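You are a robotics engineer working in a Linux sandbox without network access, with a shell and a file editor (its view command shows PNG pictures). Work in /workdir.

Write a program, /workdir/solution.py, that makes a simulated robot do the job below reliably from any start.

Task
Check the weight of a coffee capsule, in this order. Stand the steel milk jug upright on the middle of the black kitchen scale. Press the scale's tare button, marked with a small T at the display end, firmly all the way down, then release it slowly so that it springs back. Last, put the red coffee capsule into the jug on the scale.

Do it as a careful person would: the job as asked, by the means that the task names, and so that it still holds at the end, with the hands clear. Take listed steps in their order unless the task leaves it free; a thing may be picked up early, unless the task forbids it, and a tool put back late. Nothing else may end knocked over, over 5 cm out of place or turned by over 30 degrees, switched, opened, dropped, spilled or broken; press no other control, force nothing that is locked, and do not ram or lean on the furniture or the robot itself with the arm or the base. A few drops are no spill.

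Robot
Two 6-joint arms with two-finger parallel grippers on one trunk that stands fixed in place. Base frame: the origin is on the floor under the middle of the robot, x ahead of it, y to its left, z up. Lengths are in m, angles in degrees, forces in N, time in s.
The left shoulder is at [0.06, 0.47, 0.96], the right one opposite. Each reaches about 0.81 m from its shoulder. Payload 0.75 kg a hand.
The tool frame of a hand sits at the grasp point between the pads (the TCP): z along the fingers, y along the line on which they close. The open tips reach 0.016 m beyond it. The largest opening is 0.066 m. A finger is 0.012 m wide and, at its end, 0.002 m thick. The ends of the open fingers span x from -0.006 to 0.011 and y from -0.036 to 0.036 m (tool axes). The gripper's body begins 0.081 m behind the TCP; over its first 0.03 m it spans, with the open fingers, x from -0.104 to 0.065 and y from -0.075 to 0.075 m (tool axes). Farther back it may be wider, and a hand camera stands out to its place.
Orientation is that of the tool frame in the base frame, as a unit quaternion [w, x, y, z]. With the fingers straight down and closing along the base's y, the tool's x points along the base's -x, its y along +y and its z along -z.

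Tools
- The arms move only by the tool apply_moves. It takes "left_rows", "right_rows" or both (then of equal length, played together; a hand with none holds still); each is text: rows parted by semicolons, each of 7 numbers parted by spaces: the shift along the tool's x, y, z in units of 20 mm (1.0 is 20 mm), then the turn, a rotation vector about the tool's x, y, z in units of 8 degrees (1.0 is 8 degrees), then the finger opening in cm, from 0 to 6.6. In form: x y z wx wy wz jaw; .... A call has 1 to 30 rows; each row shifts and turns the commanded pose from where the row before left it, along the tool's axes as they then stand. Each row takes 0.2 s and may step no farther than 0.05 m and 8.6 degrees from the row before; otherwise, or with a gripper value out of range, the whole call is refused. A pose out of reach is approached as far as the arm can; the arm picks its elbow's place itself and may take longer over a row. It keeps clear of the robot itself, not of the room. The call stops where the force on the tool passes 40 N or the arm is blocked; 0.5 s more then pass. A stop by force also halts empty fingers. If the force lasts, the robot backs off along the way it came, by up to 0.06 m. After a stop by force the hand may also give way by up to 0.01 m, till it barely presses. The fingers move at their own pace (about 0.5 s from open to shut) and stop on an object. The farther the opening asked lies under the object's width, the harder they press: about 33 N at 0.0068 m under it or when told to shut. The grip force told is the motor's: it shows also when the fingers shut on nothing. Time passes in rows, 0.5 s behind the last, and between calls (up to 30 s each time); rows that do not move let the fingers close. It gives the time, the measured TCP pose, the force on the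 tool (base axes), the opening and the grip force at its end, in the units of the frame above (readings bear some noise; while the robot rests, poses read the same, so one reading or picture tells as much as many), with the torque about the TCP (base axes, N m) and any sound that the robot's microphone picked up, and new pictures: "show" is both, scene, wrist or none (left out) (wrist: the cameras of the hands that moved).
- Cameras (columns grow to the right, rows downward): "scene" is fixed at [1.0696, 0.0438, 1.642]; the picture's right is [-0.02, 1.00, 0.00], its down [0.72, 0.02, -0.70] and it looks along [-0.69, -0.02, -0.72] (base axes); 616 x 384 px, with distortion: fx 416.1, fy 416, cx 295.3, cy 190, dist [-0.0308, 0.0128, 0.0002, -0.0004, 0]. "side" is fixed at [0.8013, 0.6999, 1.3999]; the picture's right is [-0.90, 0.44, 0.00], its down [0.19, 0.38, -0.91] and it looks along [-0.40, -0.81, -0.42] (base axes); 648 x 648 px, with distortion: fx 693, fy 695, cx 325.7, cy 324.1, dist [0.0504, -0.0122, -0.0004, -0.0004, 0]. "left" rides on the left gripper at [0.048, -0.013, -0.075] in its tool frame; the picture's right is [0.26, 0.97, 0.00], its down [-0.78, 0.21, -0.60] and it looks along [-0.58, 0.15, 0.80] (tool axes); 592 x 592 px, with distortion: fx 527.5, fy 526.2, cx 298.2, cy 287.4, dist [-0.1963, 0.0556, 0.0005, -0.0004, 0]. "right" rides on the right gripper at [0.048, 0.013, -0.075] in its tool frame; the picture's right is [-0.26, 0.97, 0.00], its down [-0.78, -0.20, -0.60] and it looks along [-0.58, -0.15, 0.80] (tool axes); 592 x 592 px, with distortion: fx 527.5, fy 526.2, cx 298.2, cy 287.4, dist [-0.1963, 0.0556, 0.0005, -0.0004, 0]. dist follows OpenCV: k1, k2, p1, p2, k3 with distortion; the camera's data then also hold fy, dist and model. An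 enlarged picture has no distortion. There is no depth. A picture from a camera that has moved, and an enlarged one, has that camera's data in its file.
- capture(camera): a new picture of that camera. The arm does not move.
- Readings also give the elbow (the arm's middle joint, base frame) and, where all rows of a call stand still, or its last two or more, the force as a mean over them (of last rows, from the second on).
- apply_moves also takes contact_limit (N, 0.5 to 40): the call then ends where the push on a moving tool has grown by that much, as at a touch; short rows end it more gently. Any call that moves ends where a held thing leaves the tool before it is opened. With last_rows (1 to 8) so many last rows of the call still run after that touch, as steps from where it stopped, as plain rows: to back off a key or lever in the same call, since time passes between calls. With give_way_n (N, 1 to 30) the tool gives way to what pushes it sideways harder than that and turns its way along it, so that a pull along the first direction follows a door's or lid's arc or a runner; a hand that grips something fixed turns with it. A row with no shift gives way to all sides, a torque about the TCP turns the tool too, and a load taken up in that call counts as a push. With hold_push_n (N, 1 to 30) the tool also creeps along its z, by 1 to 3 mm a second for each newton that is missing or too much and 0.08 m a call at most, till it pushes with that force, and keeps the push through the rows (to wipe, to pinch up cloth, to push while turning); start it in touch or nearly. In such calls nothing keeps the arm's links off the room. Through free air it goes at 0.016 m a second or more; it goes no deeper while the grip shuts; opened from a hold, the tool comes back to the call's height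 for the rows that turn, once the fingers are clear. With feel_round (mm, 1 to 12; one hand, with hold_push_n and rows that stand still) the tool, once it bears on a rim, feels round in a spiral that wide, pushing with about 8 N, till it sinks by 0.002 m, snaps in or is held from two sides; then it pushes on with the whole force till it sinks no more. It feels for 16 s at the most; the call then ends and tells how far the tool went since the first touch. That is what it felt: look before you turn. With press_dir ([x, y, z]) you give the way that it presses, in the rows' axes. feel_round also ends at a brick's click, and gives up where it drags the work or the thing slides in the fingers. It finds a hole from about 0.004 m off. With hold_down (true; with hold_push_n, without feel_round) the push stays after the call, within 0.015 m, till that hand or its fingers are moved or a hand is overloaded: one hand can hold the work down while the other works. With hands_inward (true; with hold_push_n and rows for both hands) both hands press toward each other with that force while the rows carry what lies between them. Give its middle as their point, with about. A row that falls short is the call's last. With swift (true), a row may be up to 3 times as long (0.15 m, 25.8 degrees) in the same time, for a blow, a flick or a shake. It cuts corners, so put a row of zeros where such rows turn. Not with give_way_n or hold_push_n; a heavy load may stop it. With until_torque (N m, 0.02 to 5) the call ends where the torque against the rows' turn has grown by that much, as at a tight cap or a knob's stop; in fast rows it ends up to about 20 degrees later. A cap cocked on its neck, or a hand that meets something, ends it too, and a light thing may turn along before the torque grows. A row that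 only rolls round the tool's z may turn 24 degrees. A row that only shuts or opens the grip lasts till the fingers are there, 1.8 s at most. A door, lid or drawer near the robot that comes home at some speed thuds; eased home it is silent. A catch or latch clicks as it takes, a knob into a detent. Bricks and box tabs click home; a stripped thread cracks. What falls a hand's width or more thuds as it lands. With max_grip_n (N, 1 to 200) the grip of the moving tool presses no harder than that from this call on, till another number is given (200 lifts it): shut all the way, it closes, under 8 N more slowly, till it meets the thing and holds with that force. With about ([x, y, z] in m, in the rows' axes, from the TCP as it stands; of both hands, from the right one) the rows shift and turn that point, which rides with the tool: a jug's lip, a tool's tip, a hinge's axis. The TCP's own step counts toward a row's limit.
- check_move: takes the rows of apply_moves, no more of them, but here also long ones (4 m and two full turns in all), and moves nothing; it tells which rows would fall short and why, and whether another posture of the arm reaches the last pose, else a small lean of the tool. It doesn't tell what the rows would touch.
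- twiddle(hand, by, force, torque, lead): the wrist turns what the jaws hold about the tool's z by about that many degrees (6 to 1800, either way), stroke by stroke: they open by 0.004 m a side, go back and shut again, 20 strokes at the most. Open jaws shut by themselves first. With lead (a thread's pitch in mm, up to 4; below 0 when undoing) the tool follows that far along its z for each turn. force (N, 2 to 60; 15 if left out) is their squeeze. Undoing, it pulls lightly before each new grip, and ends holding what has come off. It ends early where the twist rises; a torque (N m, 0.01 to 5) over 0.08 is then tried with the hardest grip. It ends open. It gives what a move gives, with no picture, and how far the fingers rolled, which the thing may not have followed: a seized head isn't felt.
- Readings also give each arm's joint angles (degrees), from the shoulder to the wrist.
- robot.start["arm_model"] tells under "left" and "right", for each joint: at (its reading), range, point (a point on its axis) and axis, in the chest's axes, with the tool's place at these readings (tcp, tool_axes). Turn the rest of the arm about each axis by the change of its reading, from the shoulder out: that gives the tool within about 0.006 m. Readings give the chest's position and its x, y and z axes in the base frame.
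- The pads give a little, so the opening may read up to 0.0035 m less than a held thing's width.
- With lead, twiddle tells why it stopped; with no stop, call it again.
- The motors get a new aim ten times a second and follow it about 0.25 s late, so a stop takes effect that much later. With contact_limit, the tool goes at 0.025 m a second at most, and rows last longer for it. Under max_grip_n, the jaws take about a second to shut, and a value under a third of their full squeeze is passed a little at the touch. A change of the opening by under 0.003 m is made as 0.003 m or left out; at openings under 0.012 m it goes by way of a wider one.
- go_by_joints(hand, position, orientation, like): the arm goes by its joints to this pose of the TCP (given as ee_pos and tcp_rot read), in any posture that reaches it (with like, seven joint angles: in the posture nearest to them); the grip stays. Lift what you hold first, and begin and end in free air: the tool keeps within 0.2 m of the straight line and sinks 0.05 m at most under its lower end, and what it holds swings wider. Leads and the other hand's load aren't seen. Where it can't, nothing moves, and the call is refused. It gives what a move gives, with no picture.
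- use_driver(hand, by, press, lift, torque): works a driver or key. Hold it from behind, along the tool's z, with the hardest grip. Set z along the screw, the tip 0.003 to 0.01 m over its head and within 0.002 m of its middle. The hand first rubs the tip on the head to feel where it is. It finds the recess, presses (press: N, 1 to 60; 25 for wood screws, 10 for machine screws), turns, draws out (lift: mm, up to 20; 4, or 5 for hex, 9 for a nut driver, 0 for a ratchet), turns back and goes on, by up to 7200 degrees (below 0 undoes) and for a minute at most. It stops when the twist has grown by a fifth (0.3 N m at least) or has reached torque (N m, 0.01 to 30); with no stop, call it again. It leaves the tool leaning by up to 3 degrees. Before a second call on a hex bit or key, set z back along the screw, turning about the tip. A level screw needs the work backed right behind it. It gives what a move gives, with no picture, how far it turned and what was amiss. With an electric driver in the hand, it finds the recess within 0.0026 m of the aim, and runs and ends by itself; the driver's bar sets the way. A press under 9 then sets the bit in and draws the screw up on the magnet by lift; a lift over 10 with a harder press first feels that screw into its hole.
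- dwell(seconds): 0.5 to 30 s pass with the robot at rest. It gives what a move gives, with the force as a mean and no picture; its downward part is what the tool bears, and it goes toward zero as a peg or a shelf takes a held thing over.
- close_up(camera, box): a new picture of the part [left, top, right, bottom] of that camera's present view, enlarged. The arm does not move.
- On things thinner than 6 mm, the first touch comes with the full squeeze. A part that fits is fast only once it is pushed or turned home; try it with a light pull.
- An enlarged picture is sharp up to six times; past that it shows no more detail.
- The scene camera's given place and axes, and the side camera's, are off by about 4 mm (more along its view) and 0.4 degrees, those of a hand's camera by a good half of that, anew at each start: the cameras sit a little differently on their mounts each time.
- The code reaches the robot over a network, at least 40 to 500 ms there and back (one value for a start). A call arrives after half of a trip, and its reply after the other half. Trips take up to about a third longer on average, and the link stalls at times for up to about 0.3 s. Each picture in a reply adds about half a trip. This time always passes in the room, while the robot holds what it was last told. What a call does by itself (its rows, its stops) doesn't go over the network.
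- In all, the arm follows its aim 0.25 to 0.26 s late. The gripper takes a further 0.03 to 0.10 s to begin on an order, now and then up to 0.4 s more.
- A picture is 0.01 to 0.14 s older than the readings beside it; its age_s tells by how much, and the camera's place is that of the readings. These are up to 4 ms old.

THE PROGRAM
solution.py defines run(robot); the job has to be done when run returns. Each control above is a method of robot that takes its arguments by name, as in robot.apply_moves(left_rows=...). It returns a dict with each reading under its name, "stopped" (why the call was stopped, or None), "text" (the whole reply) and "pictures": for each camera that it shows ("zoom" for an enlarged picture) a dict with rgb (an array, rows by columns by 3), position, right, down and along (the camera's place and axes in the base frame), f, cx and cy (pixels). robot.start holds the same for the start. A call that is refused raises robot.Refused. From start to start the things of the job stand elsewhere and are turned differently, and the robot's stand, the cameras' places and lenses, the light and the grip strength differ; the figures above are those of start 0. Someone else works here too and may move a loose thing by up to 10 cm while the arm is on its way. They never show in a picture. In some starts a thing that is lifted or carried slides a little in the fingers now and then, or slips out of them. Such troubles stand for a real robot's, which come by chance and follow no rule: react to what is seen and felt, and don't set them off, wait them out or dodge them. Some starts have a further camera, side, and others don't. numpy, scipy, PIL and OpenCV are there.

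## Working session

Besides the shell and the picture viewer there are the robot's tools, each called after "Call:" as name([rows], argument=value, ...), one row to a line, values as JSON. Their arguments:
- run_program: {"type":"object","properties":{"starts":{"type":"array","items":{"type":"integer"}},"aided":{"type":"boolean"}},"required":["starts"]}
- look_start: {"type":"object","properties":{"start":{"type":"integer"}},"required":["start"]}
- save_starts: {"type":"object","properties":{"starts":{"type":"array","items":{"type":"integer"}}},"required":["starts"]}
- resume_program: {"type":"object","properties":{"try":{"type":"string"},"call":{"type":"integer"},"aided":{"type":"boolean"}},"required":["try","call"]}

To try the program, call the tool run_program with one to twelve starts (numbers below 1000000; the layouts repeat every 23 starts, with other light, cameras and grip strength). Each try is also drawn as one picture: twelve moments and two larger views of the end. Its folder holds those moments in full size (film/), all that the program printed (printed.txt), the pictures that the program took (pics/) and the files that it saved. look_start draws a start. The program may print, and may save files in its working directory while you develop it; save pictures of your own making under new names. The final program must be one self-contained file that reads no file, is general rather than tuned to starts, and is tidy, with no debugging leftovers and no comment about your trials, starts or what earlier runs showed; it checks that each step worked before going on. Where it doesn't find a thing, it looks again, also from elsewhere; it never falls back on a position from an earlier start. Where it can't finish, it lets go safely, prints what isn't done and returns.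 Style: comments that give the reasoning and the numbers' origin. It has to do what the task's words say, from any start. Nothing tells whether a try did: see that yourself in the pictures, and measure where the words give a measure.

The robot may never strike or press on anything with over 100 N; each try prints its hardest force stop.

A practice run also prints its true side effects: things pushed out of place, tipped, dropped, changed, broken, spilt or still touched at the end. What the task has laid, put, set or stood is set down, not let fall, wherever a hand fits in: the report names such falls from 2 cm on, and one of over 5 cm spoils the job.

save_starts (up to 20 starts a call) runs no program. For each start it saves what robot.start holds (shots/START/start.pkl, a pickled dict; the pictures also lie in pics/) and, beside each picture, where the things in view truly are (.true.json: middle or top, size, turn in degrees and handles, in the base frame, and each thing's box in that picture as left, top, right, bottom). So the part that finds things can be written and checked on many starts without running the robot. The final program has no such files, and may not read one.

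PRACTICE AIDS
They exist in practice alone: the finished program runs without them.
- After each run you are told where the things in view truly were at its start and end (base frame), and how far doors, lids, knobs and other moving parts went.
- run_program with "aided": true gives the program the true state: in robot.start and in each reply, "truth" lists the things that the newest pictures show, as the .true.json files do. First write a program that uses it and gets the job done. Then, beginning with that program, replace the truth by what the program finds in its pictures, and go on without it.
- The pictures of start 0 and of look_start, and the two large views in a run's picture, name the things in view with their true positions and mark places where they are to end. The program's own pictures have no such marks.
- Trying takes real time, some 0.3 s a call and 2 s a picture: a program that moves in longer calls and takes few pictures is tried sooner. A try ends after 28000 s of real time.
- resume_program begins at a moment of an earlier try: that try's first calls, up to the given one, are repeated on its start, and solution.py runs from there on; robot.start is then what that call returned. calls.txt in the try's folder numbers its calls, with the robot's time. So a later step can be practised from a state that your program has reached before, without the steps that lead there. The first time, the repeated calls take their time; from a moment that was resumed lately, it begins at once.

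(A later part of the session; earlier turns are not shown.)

View /workdir/dev/m0.png

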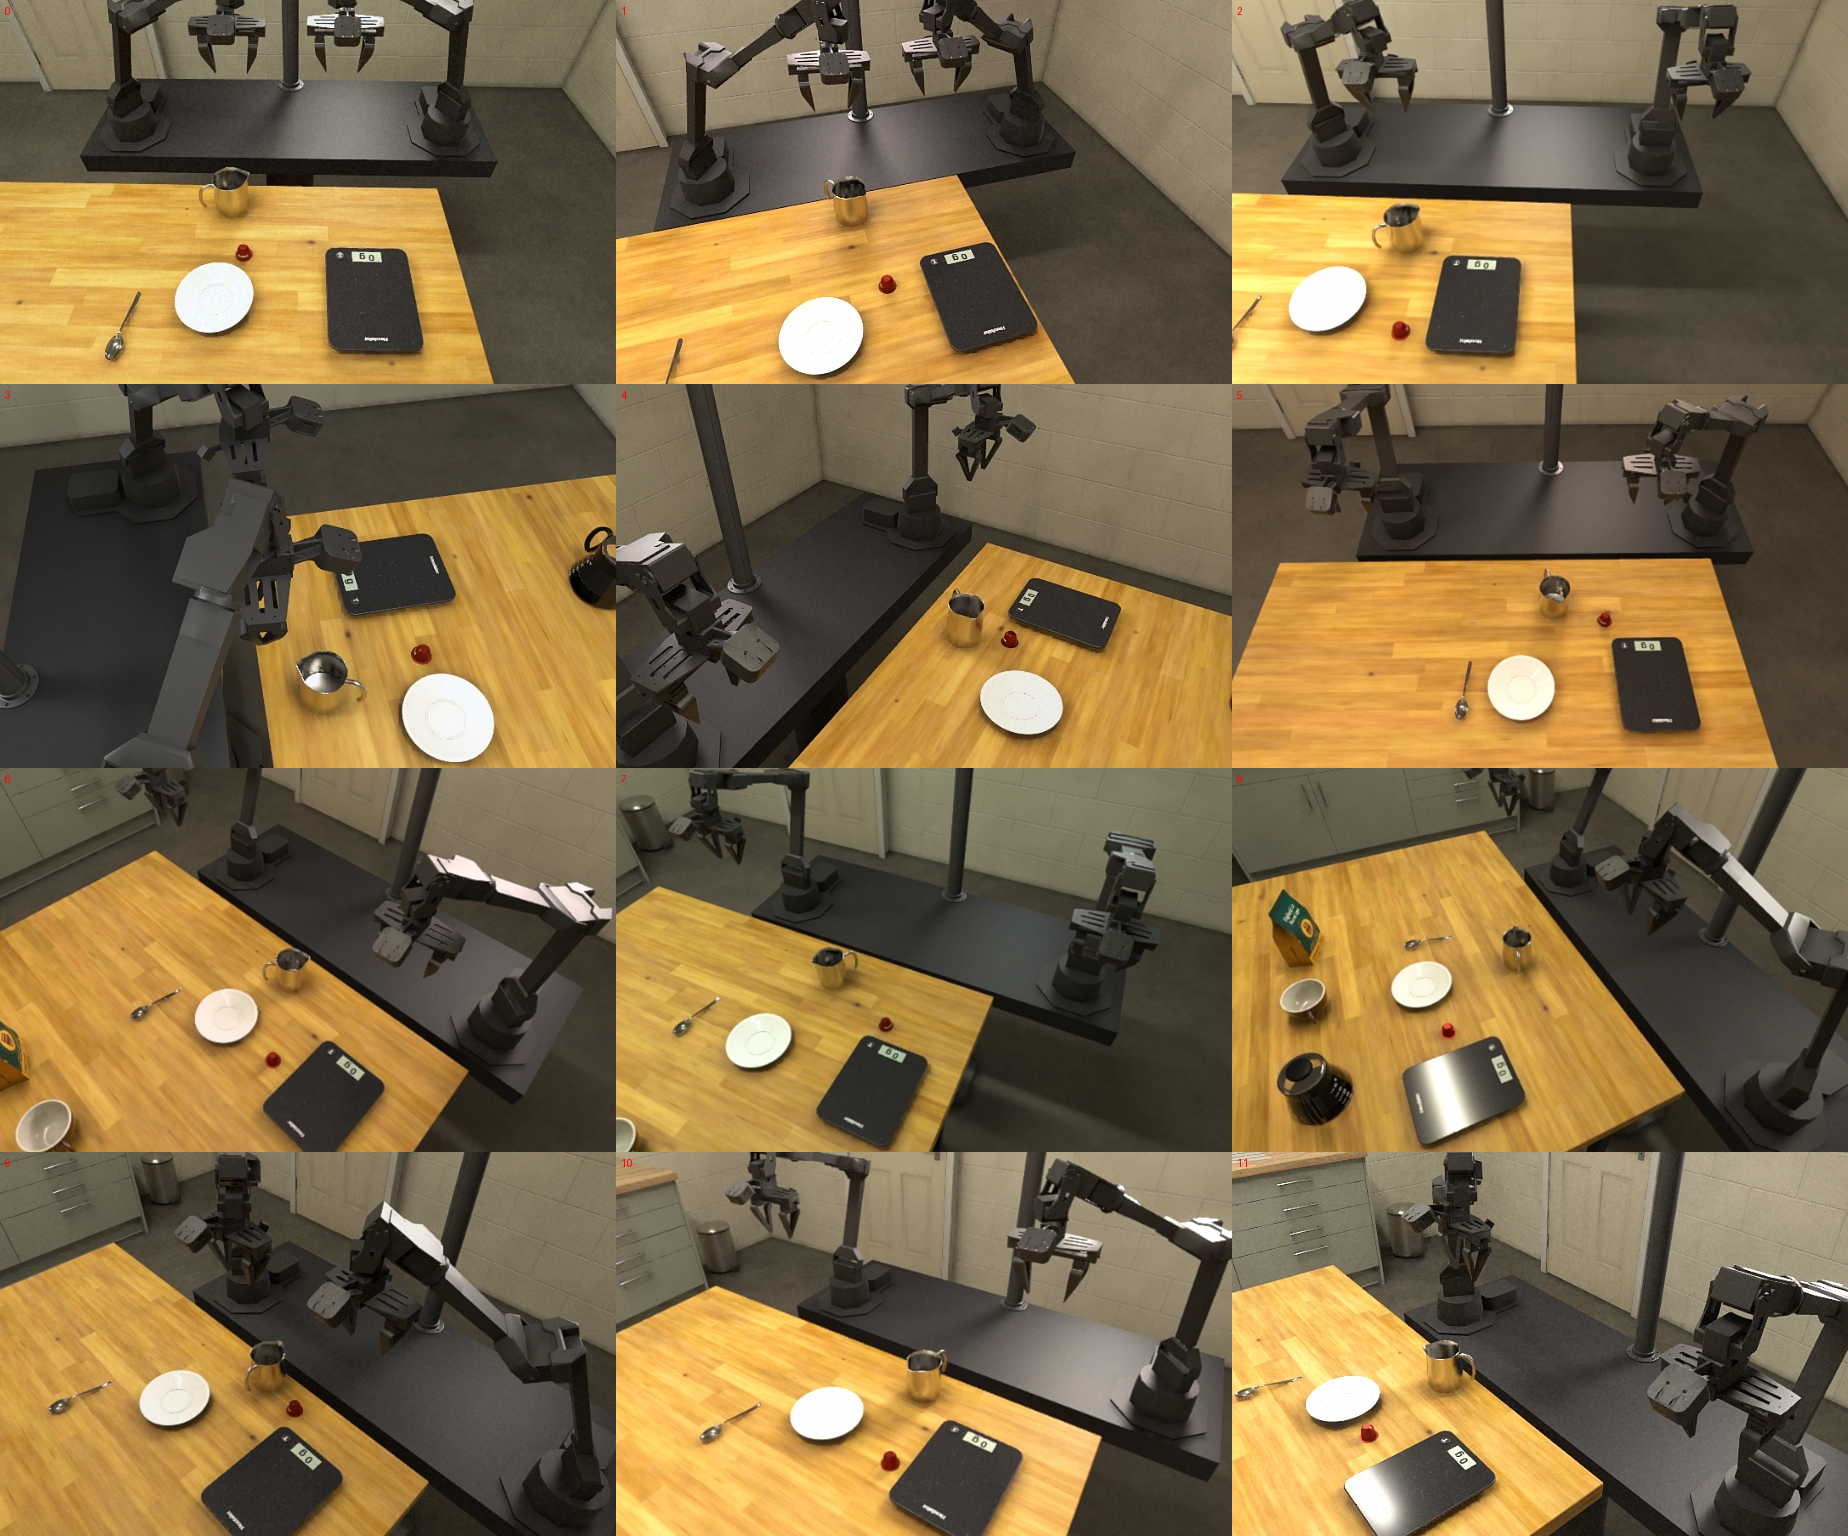

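View /workdir/dev/m1.png

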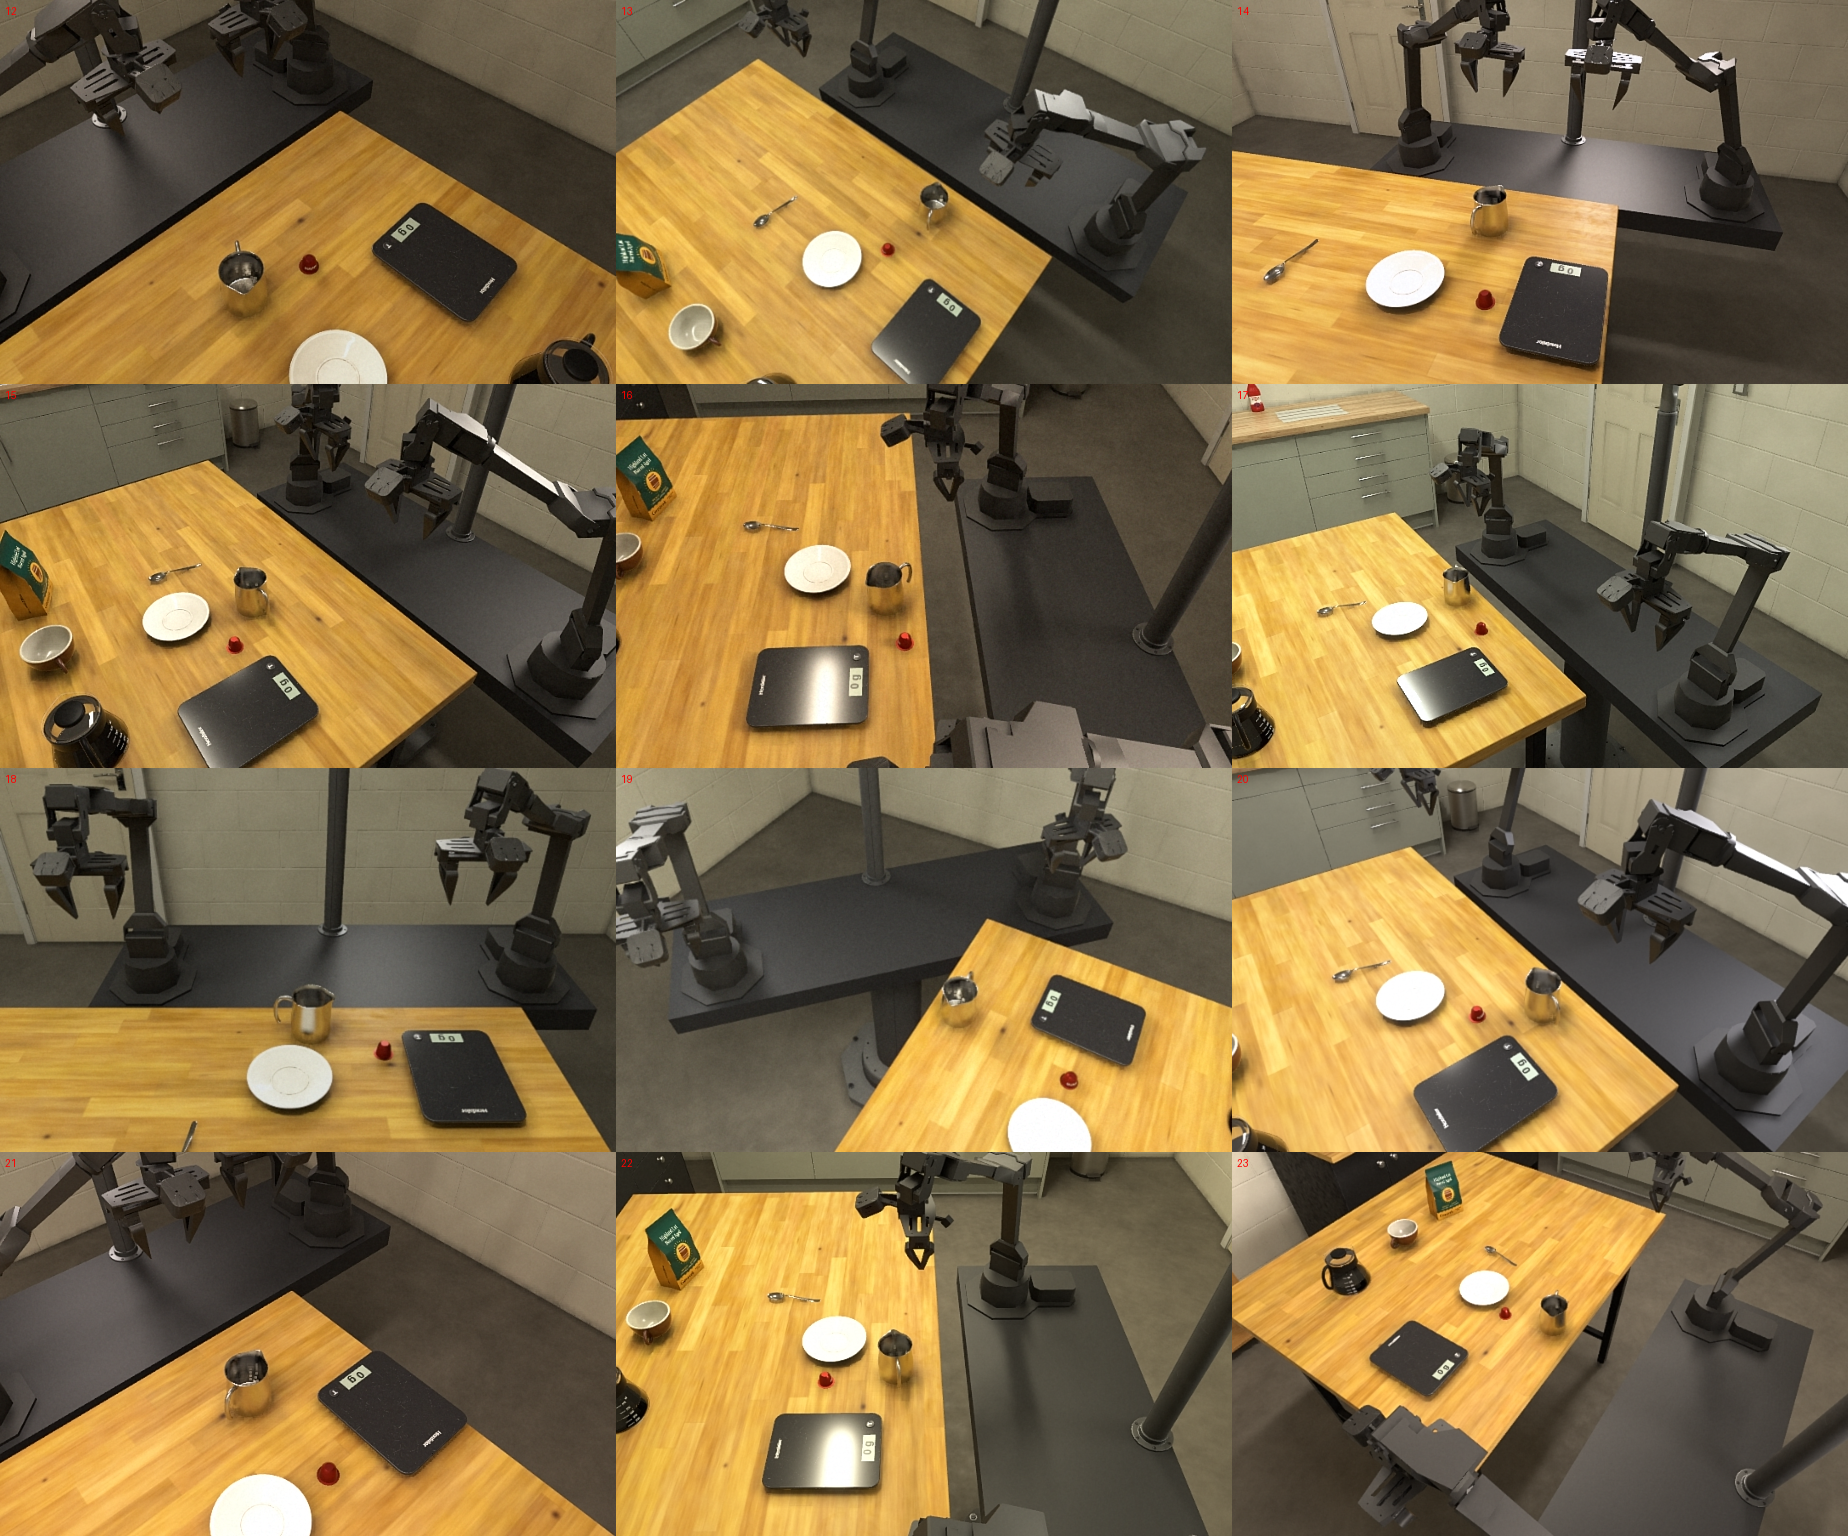

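```bash
cd /workdir; cat > dev/summ2.py <<'E'
import pickle, json, glob, numpy as np
from PIL import Image, ImageDraw
for s in range(40):
    d=pickle.load(open(f'shots/{s}/start.pkl','rb'))
    P=d['pictures']
    print(s,d['left_ee_pos'],d['right_ee_pos'],d['left_tcp_rot'], P['left']['rgb'].shape[:2],P['left']['f'],P['left']['dist'][:2],P['scene']['rgb'].shape[:2],P['scene']['f'],P['side']['rgb'].shape[:2],np.round(P['side']['position'],2))
for s in (1,2,19):
    for x in json.load(open(f'shots/{s}/pics/000_scene.true.json'))['things']: print(x)
W=Image.new('RGB',(400*4,400*3))
for i,(s,c) in enumerate([(1,'left'),(1,'right'),(2,'left'),(2,'right'),(9,'left'),(9,'right'),(14,'left'),(14,'right'),(21,'left'),(21,'right'),(19,'left'),(12,'left')]):
    im=Image.open(f'shots/{s}/pics/000_{c}.png').convert('RGB').resize((400,400))
    ImageDraw.Draw(im).text((5,5),f'{s}{c}',fill=(255,0,0))
    W.paste(im,((i%4)*400,(i//4)*400))
W.save('dev/m0.png')
E
python3 dev/summ2.py
```

```text
0 [0.2613, 0.1264, 1.1778] [0.2665, -0.1153, 1.1773] [-0.003, 0.001, 1.0, 0.005] (592, 592) 527.5 [-0.1963  0.0556] (384, 616) 416.1 (648, 648) [0.8 0.7 1.4]
1 [0.2719, 0.1026, 1.177] [0.2671, -0.114, 1.1772] [-0.002, 0.001, 1.0, 0.005] (592, 592) 527.5 [-0.1963  0.0556] (384, 616) 416.4 (648, 648) [0.6  0.75 1.27]
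2 [0.3004, 0.4697, 1.1748] [0.3085, -0.1757, 1.1779] [-0.003, -0.001, 1.0, 0.0] (592, 592) 527.5 [-0.1963  0.0556] (384, 616) 441.7 (648, 648) [ 0.88 -0.56  1.38]
3 [0.271, 0.1054, 1.1773] [0.2593, -0.1304, 1.1773] [-0.002, 0.0, 1.0, 0.004] (592, 592) 527.5 [-0.1963  0.0556] (384, 616) 515.8 (648, 648) [ 1.03 -0.33  1.37]
4 [0.3134, 0.2781, 1.1784] [0.3004, -0.4701, 1.1587] [-0.003, 0.0, 1.0, 0.003] (592, 592) 527.5 [-0.1963  0.0556] (384, 616) 515.8 (648, 648) [0.83 0.64 1.46]
5 [0.3002, 0.1896, 1.1778] [0.3005, -0.47, 1.1584] [-0.003, 0.0, 1.0, 0.004] (592, 592) 527.5 [-0.1963  0.0556] (384, 616) 423.0 (648, 648) [0.89 0.62 1.38]
6 [0.3099, 0.282, 1.1781] [0.3003, -0.4696, 1.1581] [-0.004, 0.0, 1.0, 0.004] (592, 592) 527.5 [-0.1963  0.0556] (384, 616) 402.7 (648, 648) [1.2  0.27 1.26]
7 [0.3001, 0.4701, 1.1578] [0.3003, -0.4706, 1.1582] [-0.004, 0.002, 1.0, 0.001] (592, 592) 527.5 [-0.1963  0.0556] (384, 616) 422.2 (648, 648) [ 0.89 -0.78  1.28]
8 [0.2573, 0.1351, 1.1783] [0.3006, -0.4704, 1.1582] [-0.003, 0.001, 1.0, 0.003] (592, 592) 527.5 [-0.1963  0.0556] (384, 616) 382.6 (648, 648) [ 0.77 -0.87  1.45]
9 [0.2735, 0.0985, 1.1768] [0.3019, -0.1847, 1.1778] [-0.001, 0.0, 1.0, 0.002] (592, 592) 527.5 [-0.1963  0.0556] (384, 616) 428.6 (648, 648) [ 0.64 -0.67  1.35]
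10 [0.2892, 0.205, 1.1786] [0.3005, -0.4699, 1.1585] [-0.002, 0.0, 1.0, 0.003] (592, 592) 527.5 [-0.1963  0.0556] (384, 616) 424.2 (648, 648) [0.34 0.72 1.4 ]
11 [0.3006, 0.4696, 1.1731] [0.2604, -0.1292, 1.1774] [-0.004, -0.001, 1.0, 0.001] (592, 592) 527.5 [-0.1963  0.0556] (384, 616) 515.8 (648, 648) [1.14 0.2  1.35]
12 [0.2701, 0.1068, 1.1776] [0.2634, -0.1217, 1.1773] [-0.003, 0.001, 1.0, 0.004] (592, 592) 527.5 [-0.1963  0.0556] (384, 616) 515.8 (648, 648) [1.24 0.12 1.39]
13 [0.2877, 0.2068, 1.1778] [0.3007, -0.4702, 1.1579] [-0.004, 0.001, 1.0, 0.004] (592, 592) 527.5 [-0.1963  0.0556] (384, 616) 386.0 (648, 648) [0.59 0.79 1.37]
14 [0.2732, 0.0987, 1.1759] [0.252, -0.144, 1.1779] [-0.003, 0.001, 1.0, 0.004] (592, 592) 527.5 [-0.1963  0.0556] (384, 616) 402.8 (648, 648) [0.69 0.7  1.35]
15 [0.3072, 0.1769, 1.1779] [0.2668, -0.1142, 1.1773] [-0.004, 0.001, 1.0, 0.004] (592, 592) 527.5 [-0.1963  0.0556] (384, 616) 417.6 (648, 648) [ 0.58 -0.67  1.33]
16 [0.3005, 0.4704, 1.1763] [0.2618, -0.1254, 1.178] [-0.004, 0.001, 1.0, -0.001] (592, 592) 527.5 [-0.1963  0.0556] (384, 616) 515.8 (648, 648) [ 0.93 -0.34  1.42]
17 [0.3008, 0.47, 1.1739] [0.2954, -0.196, 1.1783] [-0.004, -0.001, 1.0, 0.0] (592, 592) 527.5 [-0.1963  0.0556] (384, 616) 515.8 (648, 648) [ 0.83 -0.57  1.39]
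18 [0.2934, 0.1989, 1.1783] [0.3004, -0.4704, 1.1578] [-0.003, 0.0, 1.0, 0.003] (592, 592) 527.5 [-0.1963  0.0556] (384, 616) 485.9 (648, 648) [1.18 0.6  1.61]
19 [0.2836, 0.3086, 1.1786] [0.3004, -0.4706, 1.1585] [-0.003, 0.0, 1.0, 0.003] (592, 592) 527.5 [-0.1963  0.0556] (384, 616) 488.3 (648, 648) [1.25 0.27 1.33]
20 [0.2993, 0.2925, 1.1789] [0.3008, -0.4699, 1.158] [-0.004, 0.001, 1.0, 0.003] (592, 592) 527.5 [-0.1963  0.0556] (384, 616) 413.7 (648, 648) [1.4  0.49 1.57]
21 [0.2721, 0.1026, 1.1773] [0.2728, -0.0987, 1.1765] [-0.003, 0.001, 1.0, 0.005] (592, 592) 527.5 [-0.1963  0.0556] (384, 616) 504.7 (648, 648) [1.06 0.42 1.33]
22 [0.3006, 0.4702, 1.1742] [0.2958, -0.1948, 1.1784] [-0.004, -0.001, 1.0, 0.0] (592, 592) 527.5 [-0.1963  0.0556] (384, 616) 515.8 (648, 648) [ 1.41 -0.12  1.52]
23 [0.3005, 0.4697, 1.158] [0.3003, -0.4701, 1.1579] [-0.003, 0.0, 1.0, 0.001] (592, 592) 527.5 [-0.1963  0.0556] (384, 616) 401.6 (648, 648) [0.8  0.81 1.46]
24 [0.3008, 0.47, 1.1736] [0.2602, -0.1293, 1.1771] [-0.004, -0.001, 1.0, 0.001] (592, 592) 527.5 [-0.1963  0.0556] (384, 616) 502.5 (648, 648) [ 0.88 -0.56  1.29]
25 [0.3006, 0.4695, 1.1755] [0.253, -0.1416, 1.1781] [-0.003, -0.001, 1.0, 0.0] (592, 592) 527.5 [-0.1963  0.0556] (384, 616) 515.8 (648, 648) [ 1.05 -0.83  1.54]
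26 [0.3006, 0.47, 1.1738] [0.291, -0.2023, 1.1776] [-0.003, -0.001, 1.0, 0.001] (592, 592) 527.5 [-0.1963  0.0556] (384, 616) 419.2 (648, 648) [ 0.66 -0.63  1.29]
27 [0.2975, 0.1933, 1.178] [0.3002, -0.4702, 1.1587] [-0.003, 0.001, 1.0, 0.004] (592, 592) 527.5 [-0.1963  0.0556] (384, 616) 438.1 (648, 648) [ 1.09 -0.61  1.39]
28 [0.2998, 0.1902, 1.1779] [0.3005, -0.47, 1.1582] [-0.004, 0.0, 1.0, 0.004] (592, 592) 527.5 [-0.1963  0.0556] (384, 616) 406.0 (648, 648) [ 1.12 -0.61  1.35]
29 [0.2857, 0.2107, 1.178] [0.3004, -0.4697, 1.1581] [-0.003, 0.001, 1.0, 0.003] (592, 592) 527.5 [-0.1963  0.0556] (384, 616) 430.4 (648, 648) [0.61 0.8  1.31]
30 [0.2568, 0.1364, 1.1772] [0.2699, -0.1066, 1.1775] [-0.003, 0.0, 1.0, 0.006] (592, 592) 527.5 [-0.1963  0.0556] (384, 616) 376.5 (648, 648) [ 0.94 -0.58  1.28]
31 [0.3032, 0.1845, 1.1781] [0.268, -0.1121, 1.1771] [-0.004, 0.001, 1.0, 0.003] (592, 592) 527.5 [-0.1963  0.0556] (384, 616) 400.6 (648, 648) [ 1.02 -0.53  1.28]
32 [0.2704, 0.1057, 1.1769] [0.3066, -0.1767, 1.1777] [-0.003, 0.0, 1.0, 0.005] (592, 592) 527.5 [-0.1963  0.0556] (384, 616) 463.3 (648, 648) [0.93 0.32 1.43]
33 [0.3061, 0.1793, 1.1784] [0.3004, -0.4699, 1.1587] [-0.002, 0.0, 1.0, 0.004] (592, 592) 527.5 [-0.1963  0.0556] (384, 616) 433.3 (648, 648) [ 1.07 -1.07  1.45]
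34 [0.3005, 0.4696, 1.1734] [0.2596, -0.131, 1.1778] [-0.004, -0.001, 1.0, 0.001] (592, 592) 527.5 [-0.1963  0.0556] (384, 616) 421.9 (648, 648) [ 1.07 -0.76  1.41]
35 [0.2609, 0.1274, 1.1783] [0.2682, -0.1107, 1.1771] [-0.003, 0.0, 1.0, 0.004] (592, 592) 527.5 [-0.1963  0.0556] (384, 616) 447.8 (648, 648) [0.9  0.68 1.36]
36 [0.2708, 0.2279, 1.1782] [0.3004, -0.47, 1.1582] [-0.003, 0.001, 1.0, 0.003] (592, 592) 527.5 [-0.1963  0.0556] (384, 616) 394.6 (648, 648) [ 1.54 -0.33  1.62]
37 [0.3005, 0.4702, 1.174] [0.2599, -0.1298, 1.1775] [-0.004, 0.0, 1.0, -0.001] (592, 592) 527.5 [-0.1963  0.0556] (384, 616) 491.6 (648, 648) [ 0.47 -0.68  1.27]
38 [0.3044, 0.1816, 1.1781] [0.3008, -0.4705, 1.1584] [-0.004, 0.001, 1.0, 0.003] (592, 592) 527.5 [-0.1963  0.0556] (384, 616) 483.2 (648, 648) [1.06 0.49 1.45]
39 [0.2561, 0.1369, 1.1779] [0.3006, -0.4701, 1.1588] [-0.003, 0.001, 1.0, 0.004] (592, 592) 527.5 [-0.1963  0.0556] (384, 616) 453.9 (648, 648) [0.65 0.66 1.27]
{'name': 'milk pitcher', 'centre': [0.313, -0.128, 0.945], 'size': [0.113, 0.078, 0.091], 'yaw': -135.0, 'tilt': 0, 'foot_top_z': [0.9, 0.991], 'handles': [[0.278, -0.162, 0.955]], 'box': [208, 176, 253, 227]}
{'name': 'kitchen scale pan', 'top': [0.628, 0.078, 0.918], 'size': [0.146, 0.14], 'yaw': -90.0}
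{'name': 'kitchen scale tare button', 'centre': [0.524, 0.023, 0.919], 'handles': [[0.524, 0.023, 0.921]], 'moves': 'slides', 'axis': [0.0, 0.0, -1.0], 'now': -0.0, 'shut_open': [0.0, 0.002], 'box': [314, 259, 323, 266]}
{'name': 'coffee capsule', 'centre': [0.541, -0.082, 0.913], 'size': [0.037, 0.037, 0.026], 'yaw': -24.0, 'tilt': 0, 'foot_top_z': [0.9, 0.926], 'box': [262, 274, 281, 294]}
{'name': 'kitchen scale', 'centre': [0.61, 0.078, 0.909], 'size': [0.17, 0.22, 0.018], 'yaw': -90.0, 'tilt': 0, 'foot_top_z': [0.9, 0.918], 'box': [304, 242, 422, 352]}
{'name': 'saucer', 'centre': [0.62, -0.222, 0.91], 'size': [0.15, 0.148, 0.02], 'yaw': -90.0, 'tilt': 0, 'foot_top_z': [0.9, 0.92], 'box': [163, 297, 247, 375]}
{'name': 'milk pitcher', 'centre': [0.452, -0.164, 0.945], 'size': [0.113, 0.078, 0.091], 'yaw': -52.0, 'tilt': 0, 'foot_top_z': [0.9, 0.991], 'handles': [[0.482, -0.202, 0.955]], 'box': [139, 203, 193, 254]}
{'name': 'kitchen scale pan', 'top': [0.616, 0.03, 0.918], 'size': [0.146, 0.14], 'yaw': -90.0}
{'name': 'kitchen scale tare button', 'centre': [0.512, -0.025, 0.919], 'handles': [[0.512, -0.025, 0.921]], 'moves': 'slides', 'axis': [0.0, 0.0, -1.0], 'now': -0.0, 'shut_open': [0.0, 0.002], 'box': [220, 260, 228, 267]}
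{'name': 'coffee capsule', 'centre': [0.666, -0.11, 0.913], 'size': [0.037, 0.037, 0.026], 'yaw': -135.0, 'tilt': 0, 'foot_top_z': [0.9, 0.926], 'box': [159, 321, 179, 341]}
{'name': 'saucer', 'centre': [0.608, -0.27, 0.91], 'size': [0.15, 0.148, 0.02], 'yaw': -90.0, 'tilt': 0, 'foot_top_z': [0.9, 0.92], 'box': [57, 267, 134, 332]}
{'name': 'kitchen scale', 'centre': [0.598, 0.03, 0.909], 'size': [0.17, 0.22, 0.018], 'yaw': -90.0, 'tilt': 0, 'foot_top_z': [0.9, 0.918], 'box': [193, 255, 289, 354]}
{'name': 'milk pitcher', 'centre': [0.382, 0.063, 0.945], 'size': [0.113, 0.078, 0.091], 'yaw': 136.0, 'tilt': 0, 'foot_top_z': [0.9, 0.991], 'handles': [[0.347, 0.097, 0.955]], 'box': [324, 203, 362, 260]}
{'name': 'kitchen scale pan', 'top': [0.504, 0.334, 0.918], 'size': [0.146, 0.14], 'yaw': -45.0}
{'name': 'kitchen scale tare button', 'centre': [0.47, 0.222, 0.919], 'handles': [[0.47, 0.222, 0.921]], 'moves': 'slides', 'axis': [0.0, 0.0, -1.0], 'now': -0.0, 'shut_open': [0.0, 0.002], 'box': [423, 247, 431, 255]}
{'name': 'coffee capsule', 'centre': [0.613, 0.213, 0.913], 'size': [0.037, 0.037, 0.026], 'yaw': 85.0, 'tilt': 0, 'foot_top_z': [0.9, 0.926], 'box': [444, 303, 462, 322]}
{'name': 'kitchen scale', 'centre': [0.491, 0.322, 0.909], 'size': [0.17, 0.22, 0.018], 'yaw': -45.0, 'tilt': 0, 'foot_top_z': [0.9, 0.918], 'box': [414, 206, 530, 299]}
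```

View /workdir/dev/m0.png

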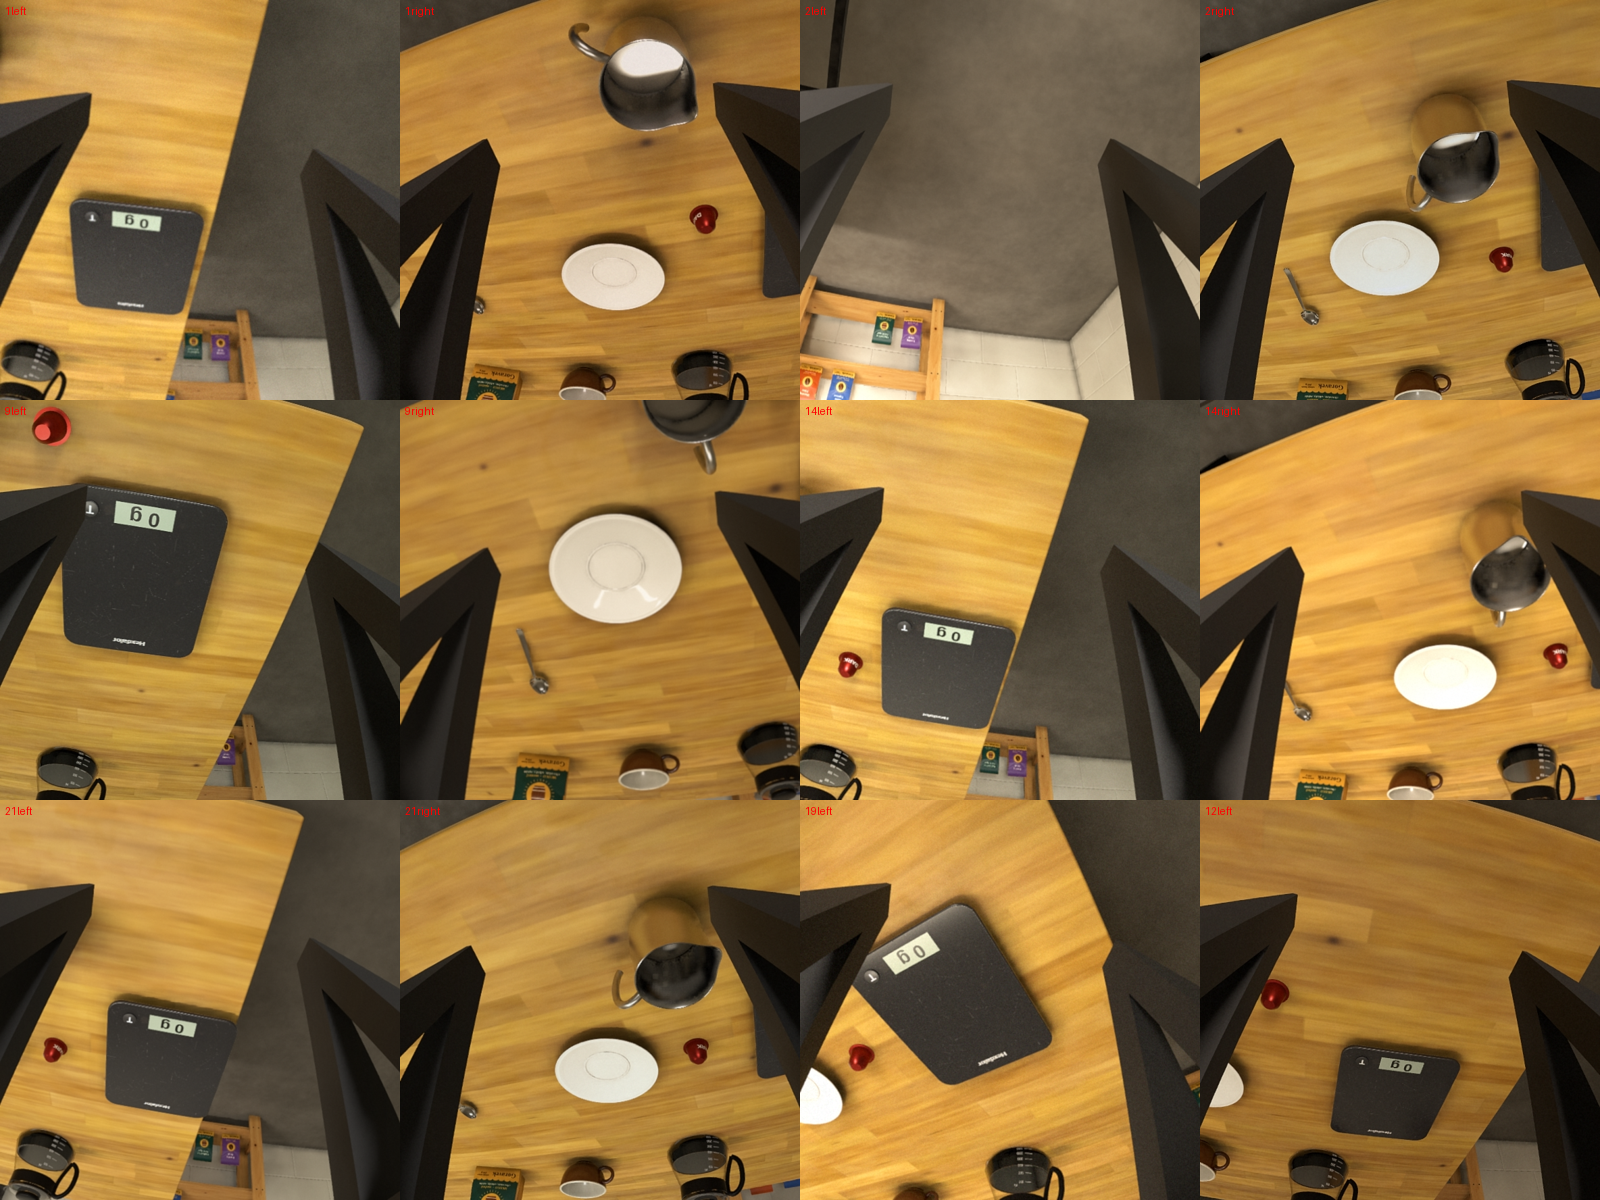

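```bash
cd /workdir; cat > dev/base.py <<'E'
import numpy as np, pickle, cv2
from scipy.spatial.transform import Rotation as Rot
def quat_R(q): return Rot.from_quat([q[1],q[2],q[3],q[0]]).as_matrix()
def R_quat(R):
    q=Rot.from_matrix(R).as_quat(); return [float(q[3]),float(q[0]),float(q[1]),float(q[2])]
def rv(v): return Rot.from_rotvec(v).as_matrix()
def lg(R): return Rot.from_matrix(R).as_rotvec()
DOWN=np.diag([-1.,1,-1])
def tool_R(az,tilt,roll=0):
    return rv([0,0,np.radians(az)])@rv([0,-np.radians(tilt),0])@DOWN@rv([0,0,np.radians(roll)])
def rows_to(p0,R0,p1,R1,jaw,step=0.03,turn=6):
    w=lg(R0.T@R1)
    n=max(1,int(np.ceil(max(np.linalg.norm(p1-p0)/step,np.degrees(np.linalg.norm(w))/turn))))
    out=[];R=R0
    for i in range(n):
        d=R.T@(p1-p0)/n/0.02
        out.append(' '.join('%.4f'%x for x in [*d,*(np.degrees(w)/n/8),jaw*100]))
        R=R@rv(w/n)
    return out
class Dev:
    def __init__(s,robot):
        s.r=robot; s.last=robot.start; s.log=[('start',robot.start)]
    def pose(s,h): return np.array(s.last[h+'_ee_pos']),quat_R(s.last[h+'_tcp_rot'])
    def go(s,h,p,R,jaw,step=0.03,**kw):
        p0,R0=s.pose(h)
        rows=rows_to(p0,R0,np.array(p,float),R,jaw,step)
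        for i in range(0,len(rows),30):
            s.last=s.r.apply_moves(**{h+'_rows':';'.join(rows[i:i+30])},**kw)
        p1,R1=s.pose(h)
        print(h,'go',np.round(p,4),'err mm',np.round((p1-p)*1000,1),'deg',np.round(np.degrees(lg(R1@R.T)),1),'F',s.last[h+'_ft_force'],'open',s.last[h+'_opening'],s.last['stopped'],s.last['clock'])
        s.log.append(('go',s.last))
    def cap(s,c,tag=''):
        r=s.r.capture(camera=c); s.log.append((f'cap {c} {tag}',r,s.last)); return r
    def zoom(s,c,box,tag=''):
        r=s.r.close_up(camera=c,box=[int(b) for b in box]); s.log.append((f'zoom {c} {tag}',r,s.last)); return r
    def save(s): pickle.dump(s.log,open('log.pkl','wb'))
def proj(pic,P):
    P=np.atleast_2d(P)-pic['position']
    x=P@pic['right'];y=P@pic['down'];z=P@pic['along'];x=x/z;y=y/z
    if 'dist' in pic:
        k1,k2,p1,p2,k3=pic['dist'];r2=x*x+y*y;k=1+k1*r2+k2*r2*r2
        x,y=x*k+2*p1*x*y+p2*(r2+2*x*x),y*k+p1*(r2+2*y*y)+2*p2*x*y
    return np.c_[pic['f']*x+pic['cx'],pic.get('fy',pic['f'])*y+pic['cy']]
E
cat dev/base.py > solution.py; cat >> solution.py <<'E'
def run(robot):
    d=Dev(robot); S=robot.start
    def zb(c,P,half,tag):
        u=proj(S['pictures'][c],np.array(P))[0]
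        return d.zoom(c,[u[0]-half,u[1]-half,u[0]+half,u[1]+half],tag)
    r=zb('side',[0.426,-0.132,0.945],54,'jug'); print(r['text']); print({k:(v if k!='rgb' else v.shape) for k,v in r['pictures']['zoom'].items()}); print(r.keys())
    zb('scene',[0.426,-0.132,0.945],45,'jug')
    zb('side',[0.556,-0.076,0.913],40,'caps')
    zb('side',[0.569,0.125,0.919],54,'btn')
    zb('scene',[0.655,0.18,0.919],75,'scale')
    zb('side',[0.2613,0.1264,1.23],110,'hand')
    zb('scene',[0.2613,0.1264,1.22],45,'hand')
    # does a call begin at the command or at the reading?
    for i in range(3):
        r=robot.apply_moves(left_rows='0 0 0 0 0 0 6.6'); print(r['left_ee_pos'],r['left_tcp_rot'],r['clock']); d.last=r
    print(r['text'])
    d.go('right',[0.30,-0.45,1.2],tool_R(0,0),0.066)
    for p,az,t in [([0.45,0.2,1.12],-30,10),([0.55,0.2,1.12],-30,30),([0.6,0.2,1.12],-30,45),([0.5,0.2,1.05],-30,20)]:
        d.go('left',p,tool_R(az,t),0.066); d.cap('left')
        for i in range(2):
            r=robot.apply_moves(left_rows='0 0 0 0 0 0 6.6'); print('  still',r['left_ee_pos'],r['left_tcp_rot'],r['clock'],r['left_ft_force']); d.last=r
    for dz in [0.002,0.002,0.002,0.002,-0.002,-0.002,-0.002,-0.002,-0.002,-0.002]:
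        p,R=d.pose('left'); d.go('left',p+[0,0,dz],R,0.066)
    for dz in [0.002,0.002,0.002,0.002,-0.002,-0.002,-0.002,-0.002,-0.002,-0.002]:
        p,R=d.pose('left'); d.go('left',p+[0,dz,0],R,0.066)
    d.go('left',[0.5,0.25,1.1],tool_R(-26,0),0.0); d.cap('left','shut'); r=d.cap('side'); d.cap('scene')
    print(r.keys())
    zb('side',[0.5,0.25,1.15],130,'hand')
    zb('scene',[0.5,0.25,1.15],60,'hand')
    d.go('left',[0.5,0.25,1.1],tool_R(-26,0,90),0.03); d.cap('left','3cm')
    zb('side',[0.5,0.25,1.15],130,'hand')
    zb('scene',[0.5,0.25,1.15],60,'hand')
    r=robot.check_move(left_rows='0 0 20 0 0 0 3; 0 20 0 0 0 0 3'); print(r['text'], r.keys())
    d.save()
E
```

```text
(no output)
```

Call:
run_program(starts=[0], aided=true)

```text
start 0: the program crashed; ended at 3 s after 6 calls; force stops 0; side effects: none; picture: runs/003_start0/film.png
truly, at the start (base frame, m): milk pitcher middle [0.426, -0.132, 0.945], turned -67.0 degrees; kitchen scale pan top [0.673, 0.18, 0.918], turned -90.0 degrees; kitchen scale tare button middle [0.569, 0.125, 0.919], slid to -0.0 (shut 0.0, open 0.002); coffee capsule middle [0.556, -0.076, 0.913], turned 91.0 degrees
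truly, at the end (base frame, m): milk pitcher middle [0.426, -0.132, 0.945], turned -67.0 degrees; kitchen scale pan top [0.673, 0.18, 0.918], turned -90.0 degrees; kitchen scale tare button middle [0.569, 0.125, 0.919], slid to -0.0 (shut 0.0, open 0.002); coffee capsule middle [0.556, -0.076, 0.913], turned 91.0 degrees
truly, parts that move: kitchen scale tare button slides from 0 (shut) to 2 (open) mm: -0 at the start, -0 to -0 on the way, -0 at the end
6.00 times; it has an f, cx and cy of its own
{'position': array([0.8013, 0.6999, 1.3999]), 'right': array([-0.8971,  0.4419,  0.    ]), 'down': array([ 0.1853,  0.3761, -0.9079]), 'along': array([-0.4012, -0.8144, -0.4192]), 'f': 4159.7, 'cx': 454.1, 'cy': 204.8, 'age_s': 0.027, 'rgb': (648, 648, 3)}
dict_keys(['stopped', 'text', '6.00 times; it has an f, cx and cy of its own', 'truth', 'pictures'])
Traceback (most recent call last):
  File "solution.py", line 54, in run
    zb('side',[0.2613,0.1264,1.23],110,'hand')
    ~~^^^^^^^^^^^^^^^^^^^^^^^^^^^^^^^^^^^^^^^^
  File "solution.py", line 48, in zb
    return d.zoom(c,[u[0]-half,u[1]-half,u[0]+half,u[1]+half],tag)
           ~~~~~~^^^^^^^^^^^^^^^^^^^^^^^^^^^^^^^^^^^^^^^^^^^^^^^^^
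  File "solution.py", line 35, in zoom
    r=s.r.close_up(camera=c,box=[int(b) for b in box]); s.log.append((f'zoom {c} {tag}',r,s.last)); return r
Refused: 649 is not a number from 0 to 648
```

```bash
cd /workdir; python3 - <<'E'
s=open('solution.py').read()
s=s.replace("        return d.zoom(c,","        H,W=S['pictures'][c]['rgb'].shape[:2]; u=np.clip(u,[half,half],[W-half,H-half])\n        return d.zoom(c,")
open('solution.py','w').write(s)
E
```

```text
(no output)
```

Call:
run_program(starts=[0], aided=true)

```text
start 0: the program ran to its end; ended at 64 s after 58 calls; force stops 0; side effects: none; picture: runs/004_start0/film.png
truly, at the start (base frame, m): milk pitcher middle [0.426, -0.132, 0.945], turned -67.0 degrees; kitchen scale pan top [0.673, 0.18, 0.918], turned -90.0 degrees; kitchen scale tare button middle [0.569, 0.125, 0.919], slid to -0.0 (shut 0.0, open 0.002); coffee capsule middle [0.556, -0.076, 0.913], turned 91.0 degrees
truly, at the end (base frame, m): milk pitcher middle [0.426, -0.132, 0.945], turned -67.0 degrees; kitchen scale pan top [0.673, 0.18, 0.918], turned -90.0 degrees; kitchen scale tare button middle [0.569, 0.125, 0.919], slid to -0.0 (shut 0.0, open 0.002); coffee capsule middle [0.556, -0.076, 0.913], turned 91.0 degrees; kitchen scale middle [0.655, 0.18, 0.909], turned -90.0 degrees; saucer middle [0.665, -0.12, 0.91], turned -90.0 degrees
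truly, parts that move: kitchen scale tare button slides from 0 (shut) to 2 (open) mm: -0 at the start, -0 to -0 on the way, -0 at the end
9 None 33.1
left go [0.5011 0.2008 1.0476] err mm [-0.4  0.1 -0.1] deg [0. 0. 0.] F [-3.0, 1.9, -9.6] open 0.0659 None 34.2
left go [0.5007 0.2009 1.0455] err mm [ 0.4 -0.3  3.7] deg [-0.1 -0.2  0. ] F [15.6, -9.6, 4.8] open 0.0659 None 35.3
left go [0.5011 0.2006 1.0472] err mm [ 0.4 -0.4  1.8] deg [-0.3 -0.1 -0.1] F [18.6, -9.8, 7.3] open 0.0659 None 36.4
left go [0.5015 0.2002 1.047 ] err mm [ 0.3 -0.2  1.8] deg [-0.  -0.1  0. ] F [17.1, -10.4, 7.8] open 0.0659 None 37.4
left go [0.5018 0.2    1.0468] err mm [-0.8  0.4 -2.6] deg [ 0.2  0.2 -0.1] F [19.3, -12.2, 7.0] open 0.0659 None 38.5
left go [0.501  0.2004 1.0422] err mm [0.  0.  1.2] deg [0. 0. 0.] F [18.3, -11.7, 6.4] open 0.0659 None 39.6
left go [0.501  0.2004 1.0414] err mm [ 0.1 -0.3  0.3] deg [-0.  -0.1  0. ] F [17.7, -11.2, 6.9] open 0.0659 None 40.9
left go [0.5011 0.2021 1.0417] err mm [-0.9 -1.1 -2.6] deg [0.2 0.2 0. ] F [20.2, -13.3, 6.0] open 0.0659 None 42.0
left go [0.5002 0.203  1.0391] err mm [0.3 0.3 0.3] deg [-0.   0.   0.1] F [18.9, -13.3, 6.3] open 0.0659 None 43.0
left go [0.5005 0.2053 1.0394] err mm [0.5 0.2 0.4] deg [0. 0. 0.] F [18.2, -12.4, 5.3] open 0.0659 None 44.1
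left go [0.501  0.2075 1.0398] err mm [ 1.5  0.2 -0.4] deg [0. 0. 0.] F [17.8, -12.4, 6.7] open 0.0659 None 45.2
left go [0.5025 0.2057 1.0394] err mm [-0.1  2.   0. ] deg [0. 0. 0.] F [17.6, -9.4, 4.8] open 0.0659 None 46.3
left go [0.5024 0.2057 1.0394] err mm [-1.2  0.2  0.4] deg [-0.1  0.  -0. ] F [9.6, -4.9, -0.5] open 0.0659 None 47.4
left go [0.5012 0.2039 1.0398] err mm [-1.   0.7  0.2] deg [0. 0. 0.] F [5.8, -1.8, -2.3] open 0.0659 None 48.5
left go [0.5002 0.2026 1.04  ] err mm [-0.7  0.9  0.4] deg [-0.  -0.1  0. ] F [1.6, -0.8, -2.3] open 0.0659 None 49.6
left go [0.4995 0.2015 1.0404] err mm [-0.7  0.3  0.4] deg [0. 0. 0.] F [-1.0, 0.9, -4.5] open 0.0659 None 50.7
left go [0.4988 0.1998 1.0408] err mm [0.  0.2 2.3] deg [-0.2 -0.4 -0. ] F [-7.7, 4.9, -8.7] open 0.0659 None 51.8
left go [0.5  0.25 1.1 ] err mm [-2.5 -2.  11.6] deg [-0.8 -1.1  0.1] F [-23.1, 12.3, -14.8] open 0.0 None 53.4
dict_keys(['stopped', 'text', 'taken', 'truth', 'pictures'])
left go [0.5  0.25 1.1 ] err mm [ 3.4 -0.8 -7.8] deg [0.4 1.1 0.1] F [20.6, -9.7, 12.2] open 0.03 None 61.7
left hand would fall short: row 2 (row 2: joint 2 at its end (1 is at the shoulder); short by 0.31 m and 0.0 degrees; no clear posture reaches the last pose from here) dict_keys(['stopped', 'text', 'left hand would fall short', 'truth', 'pictures'])
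```

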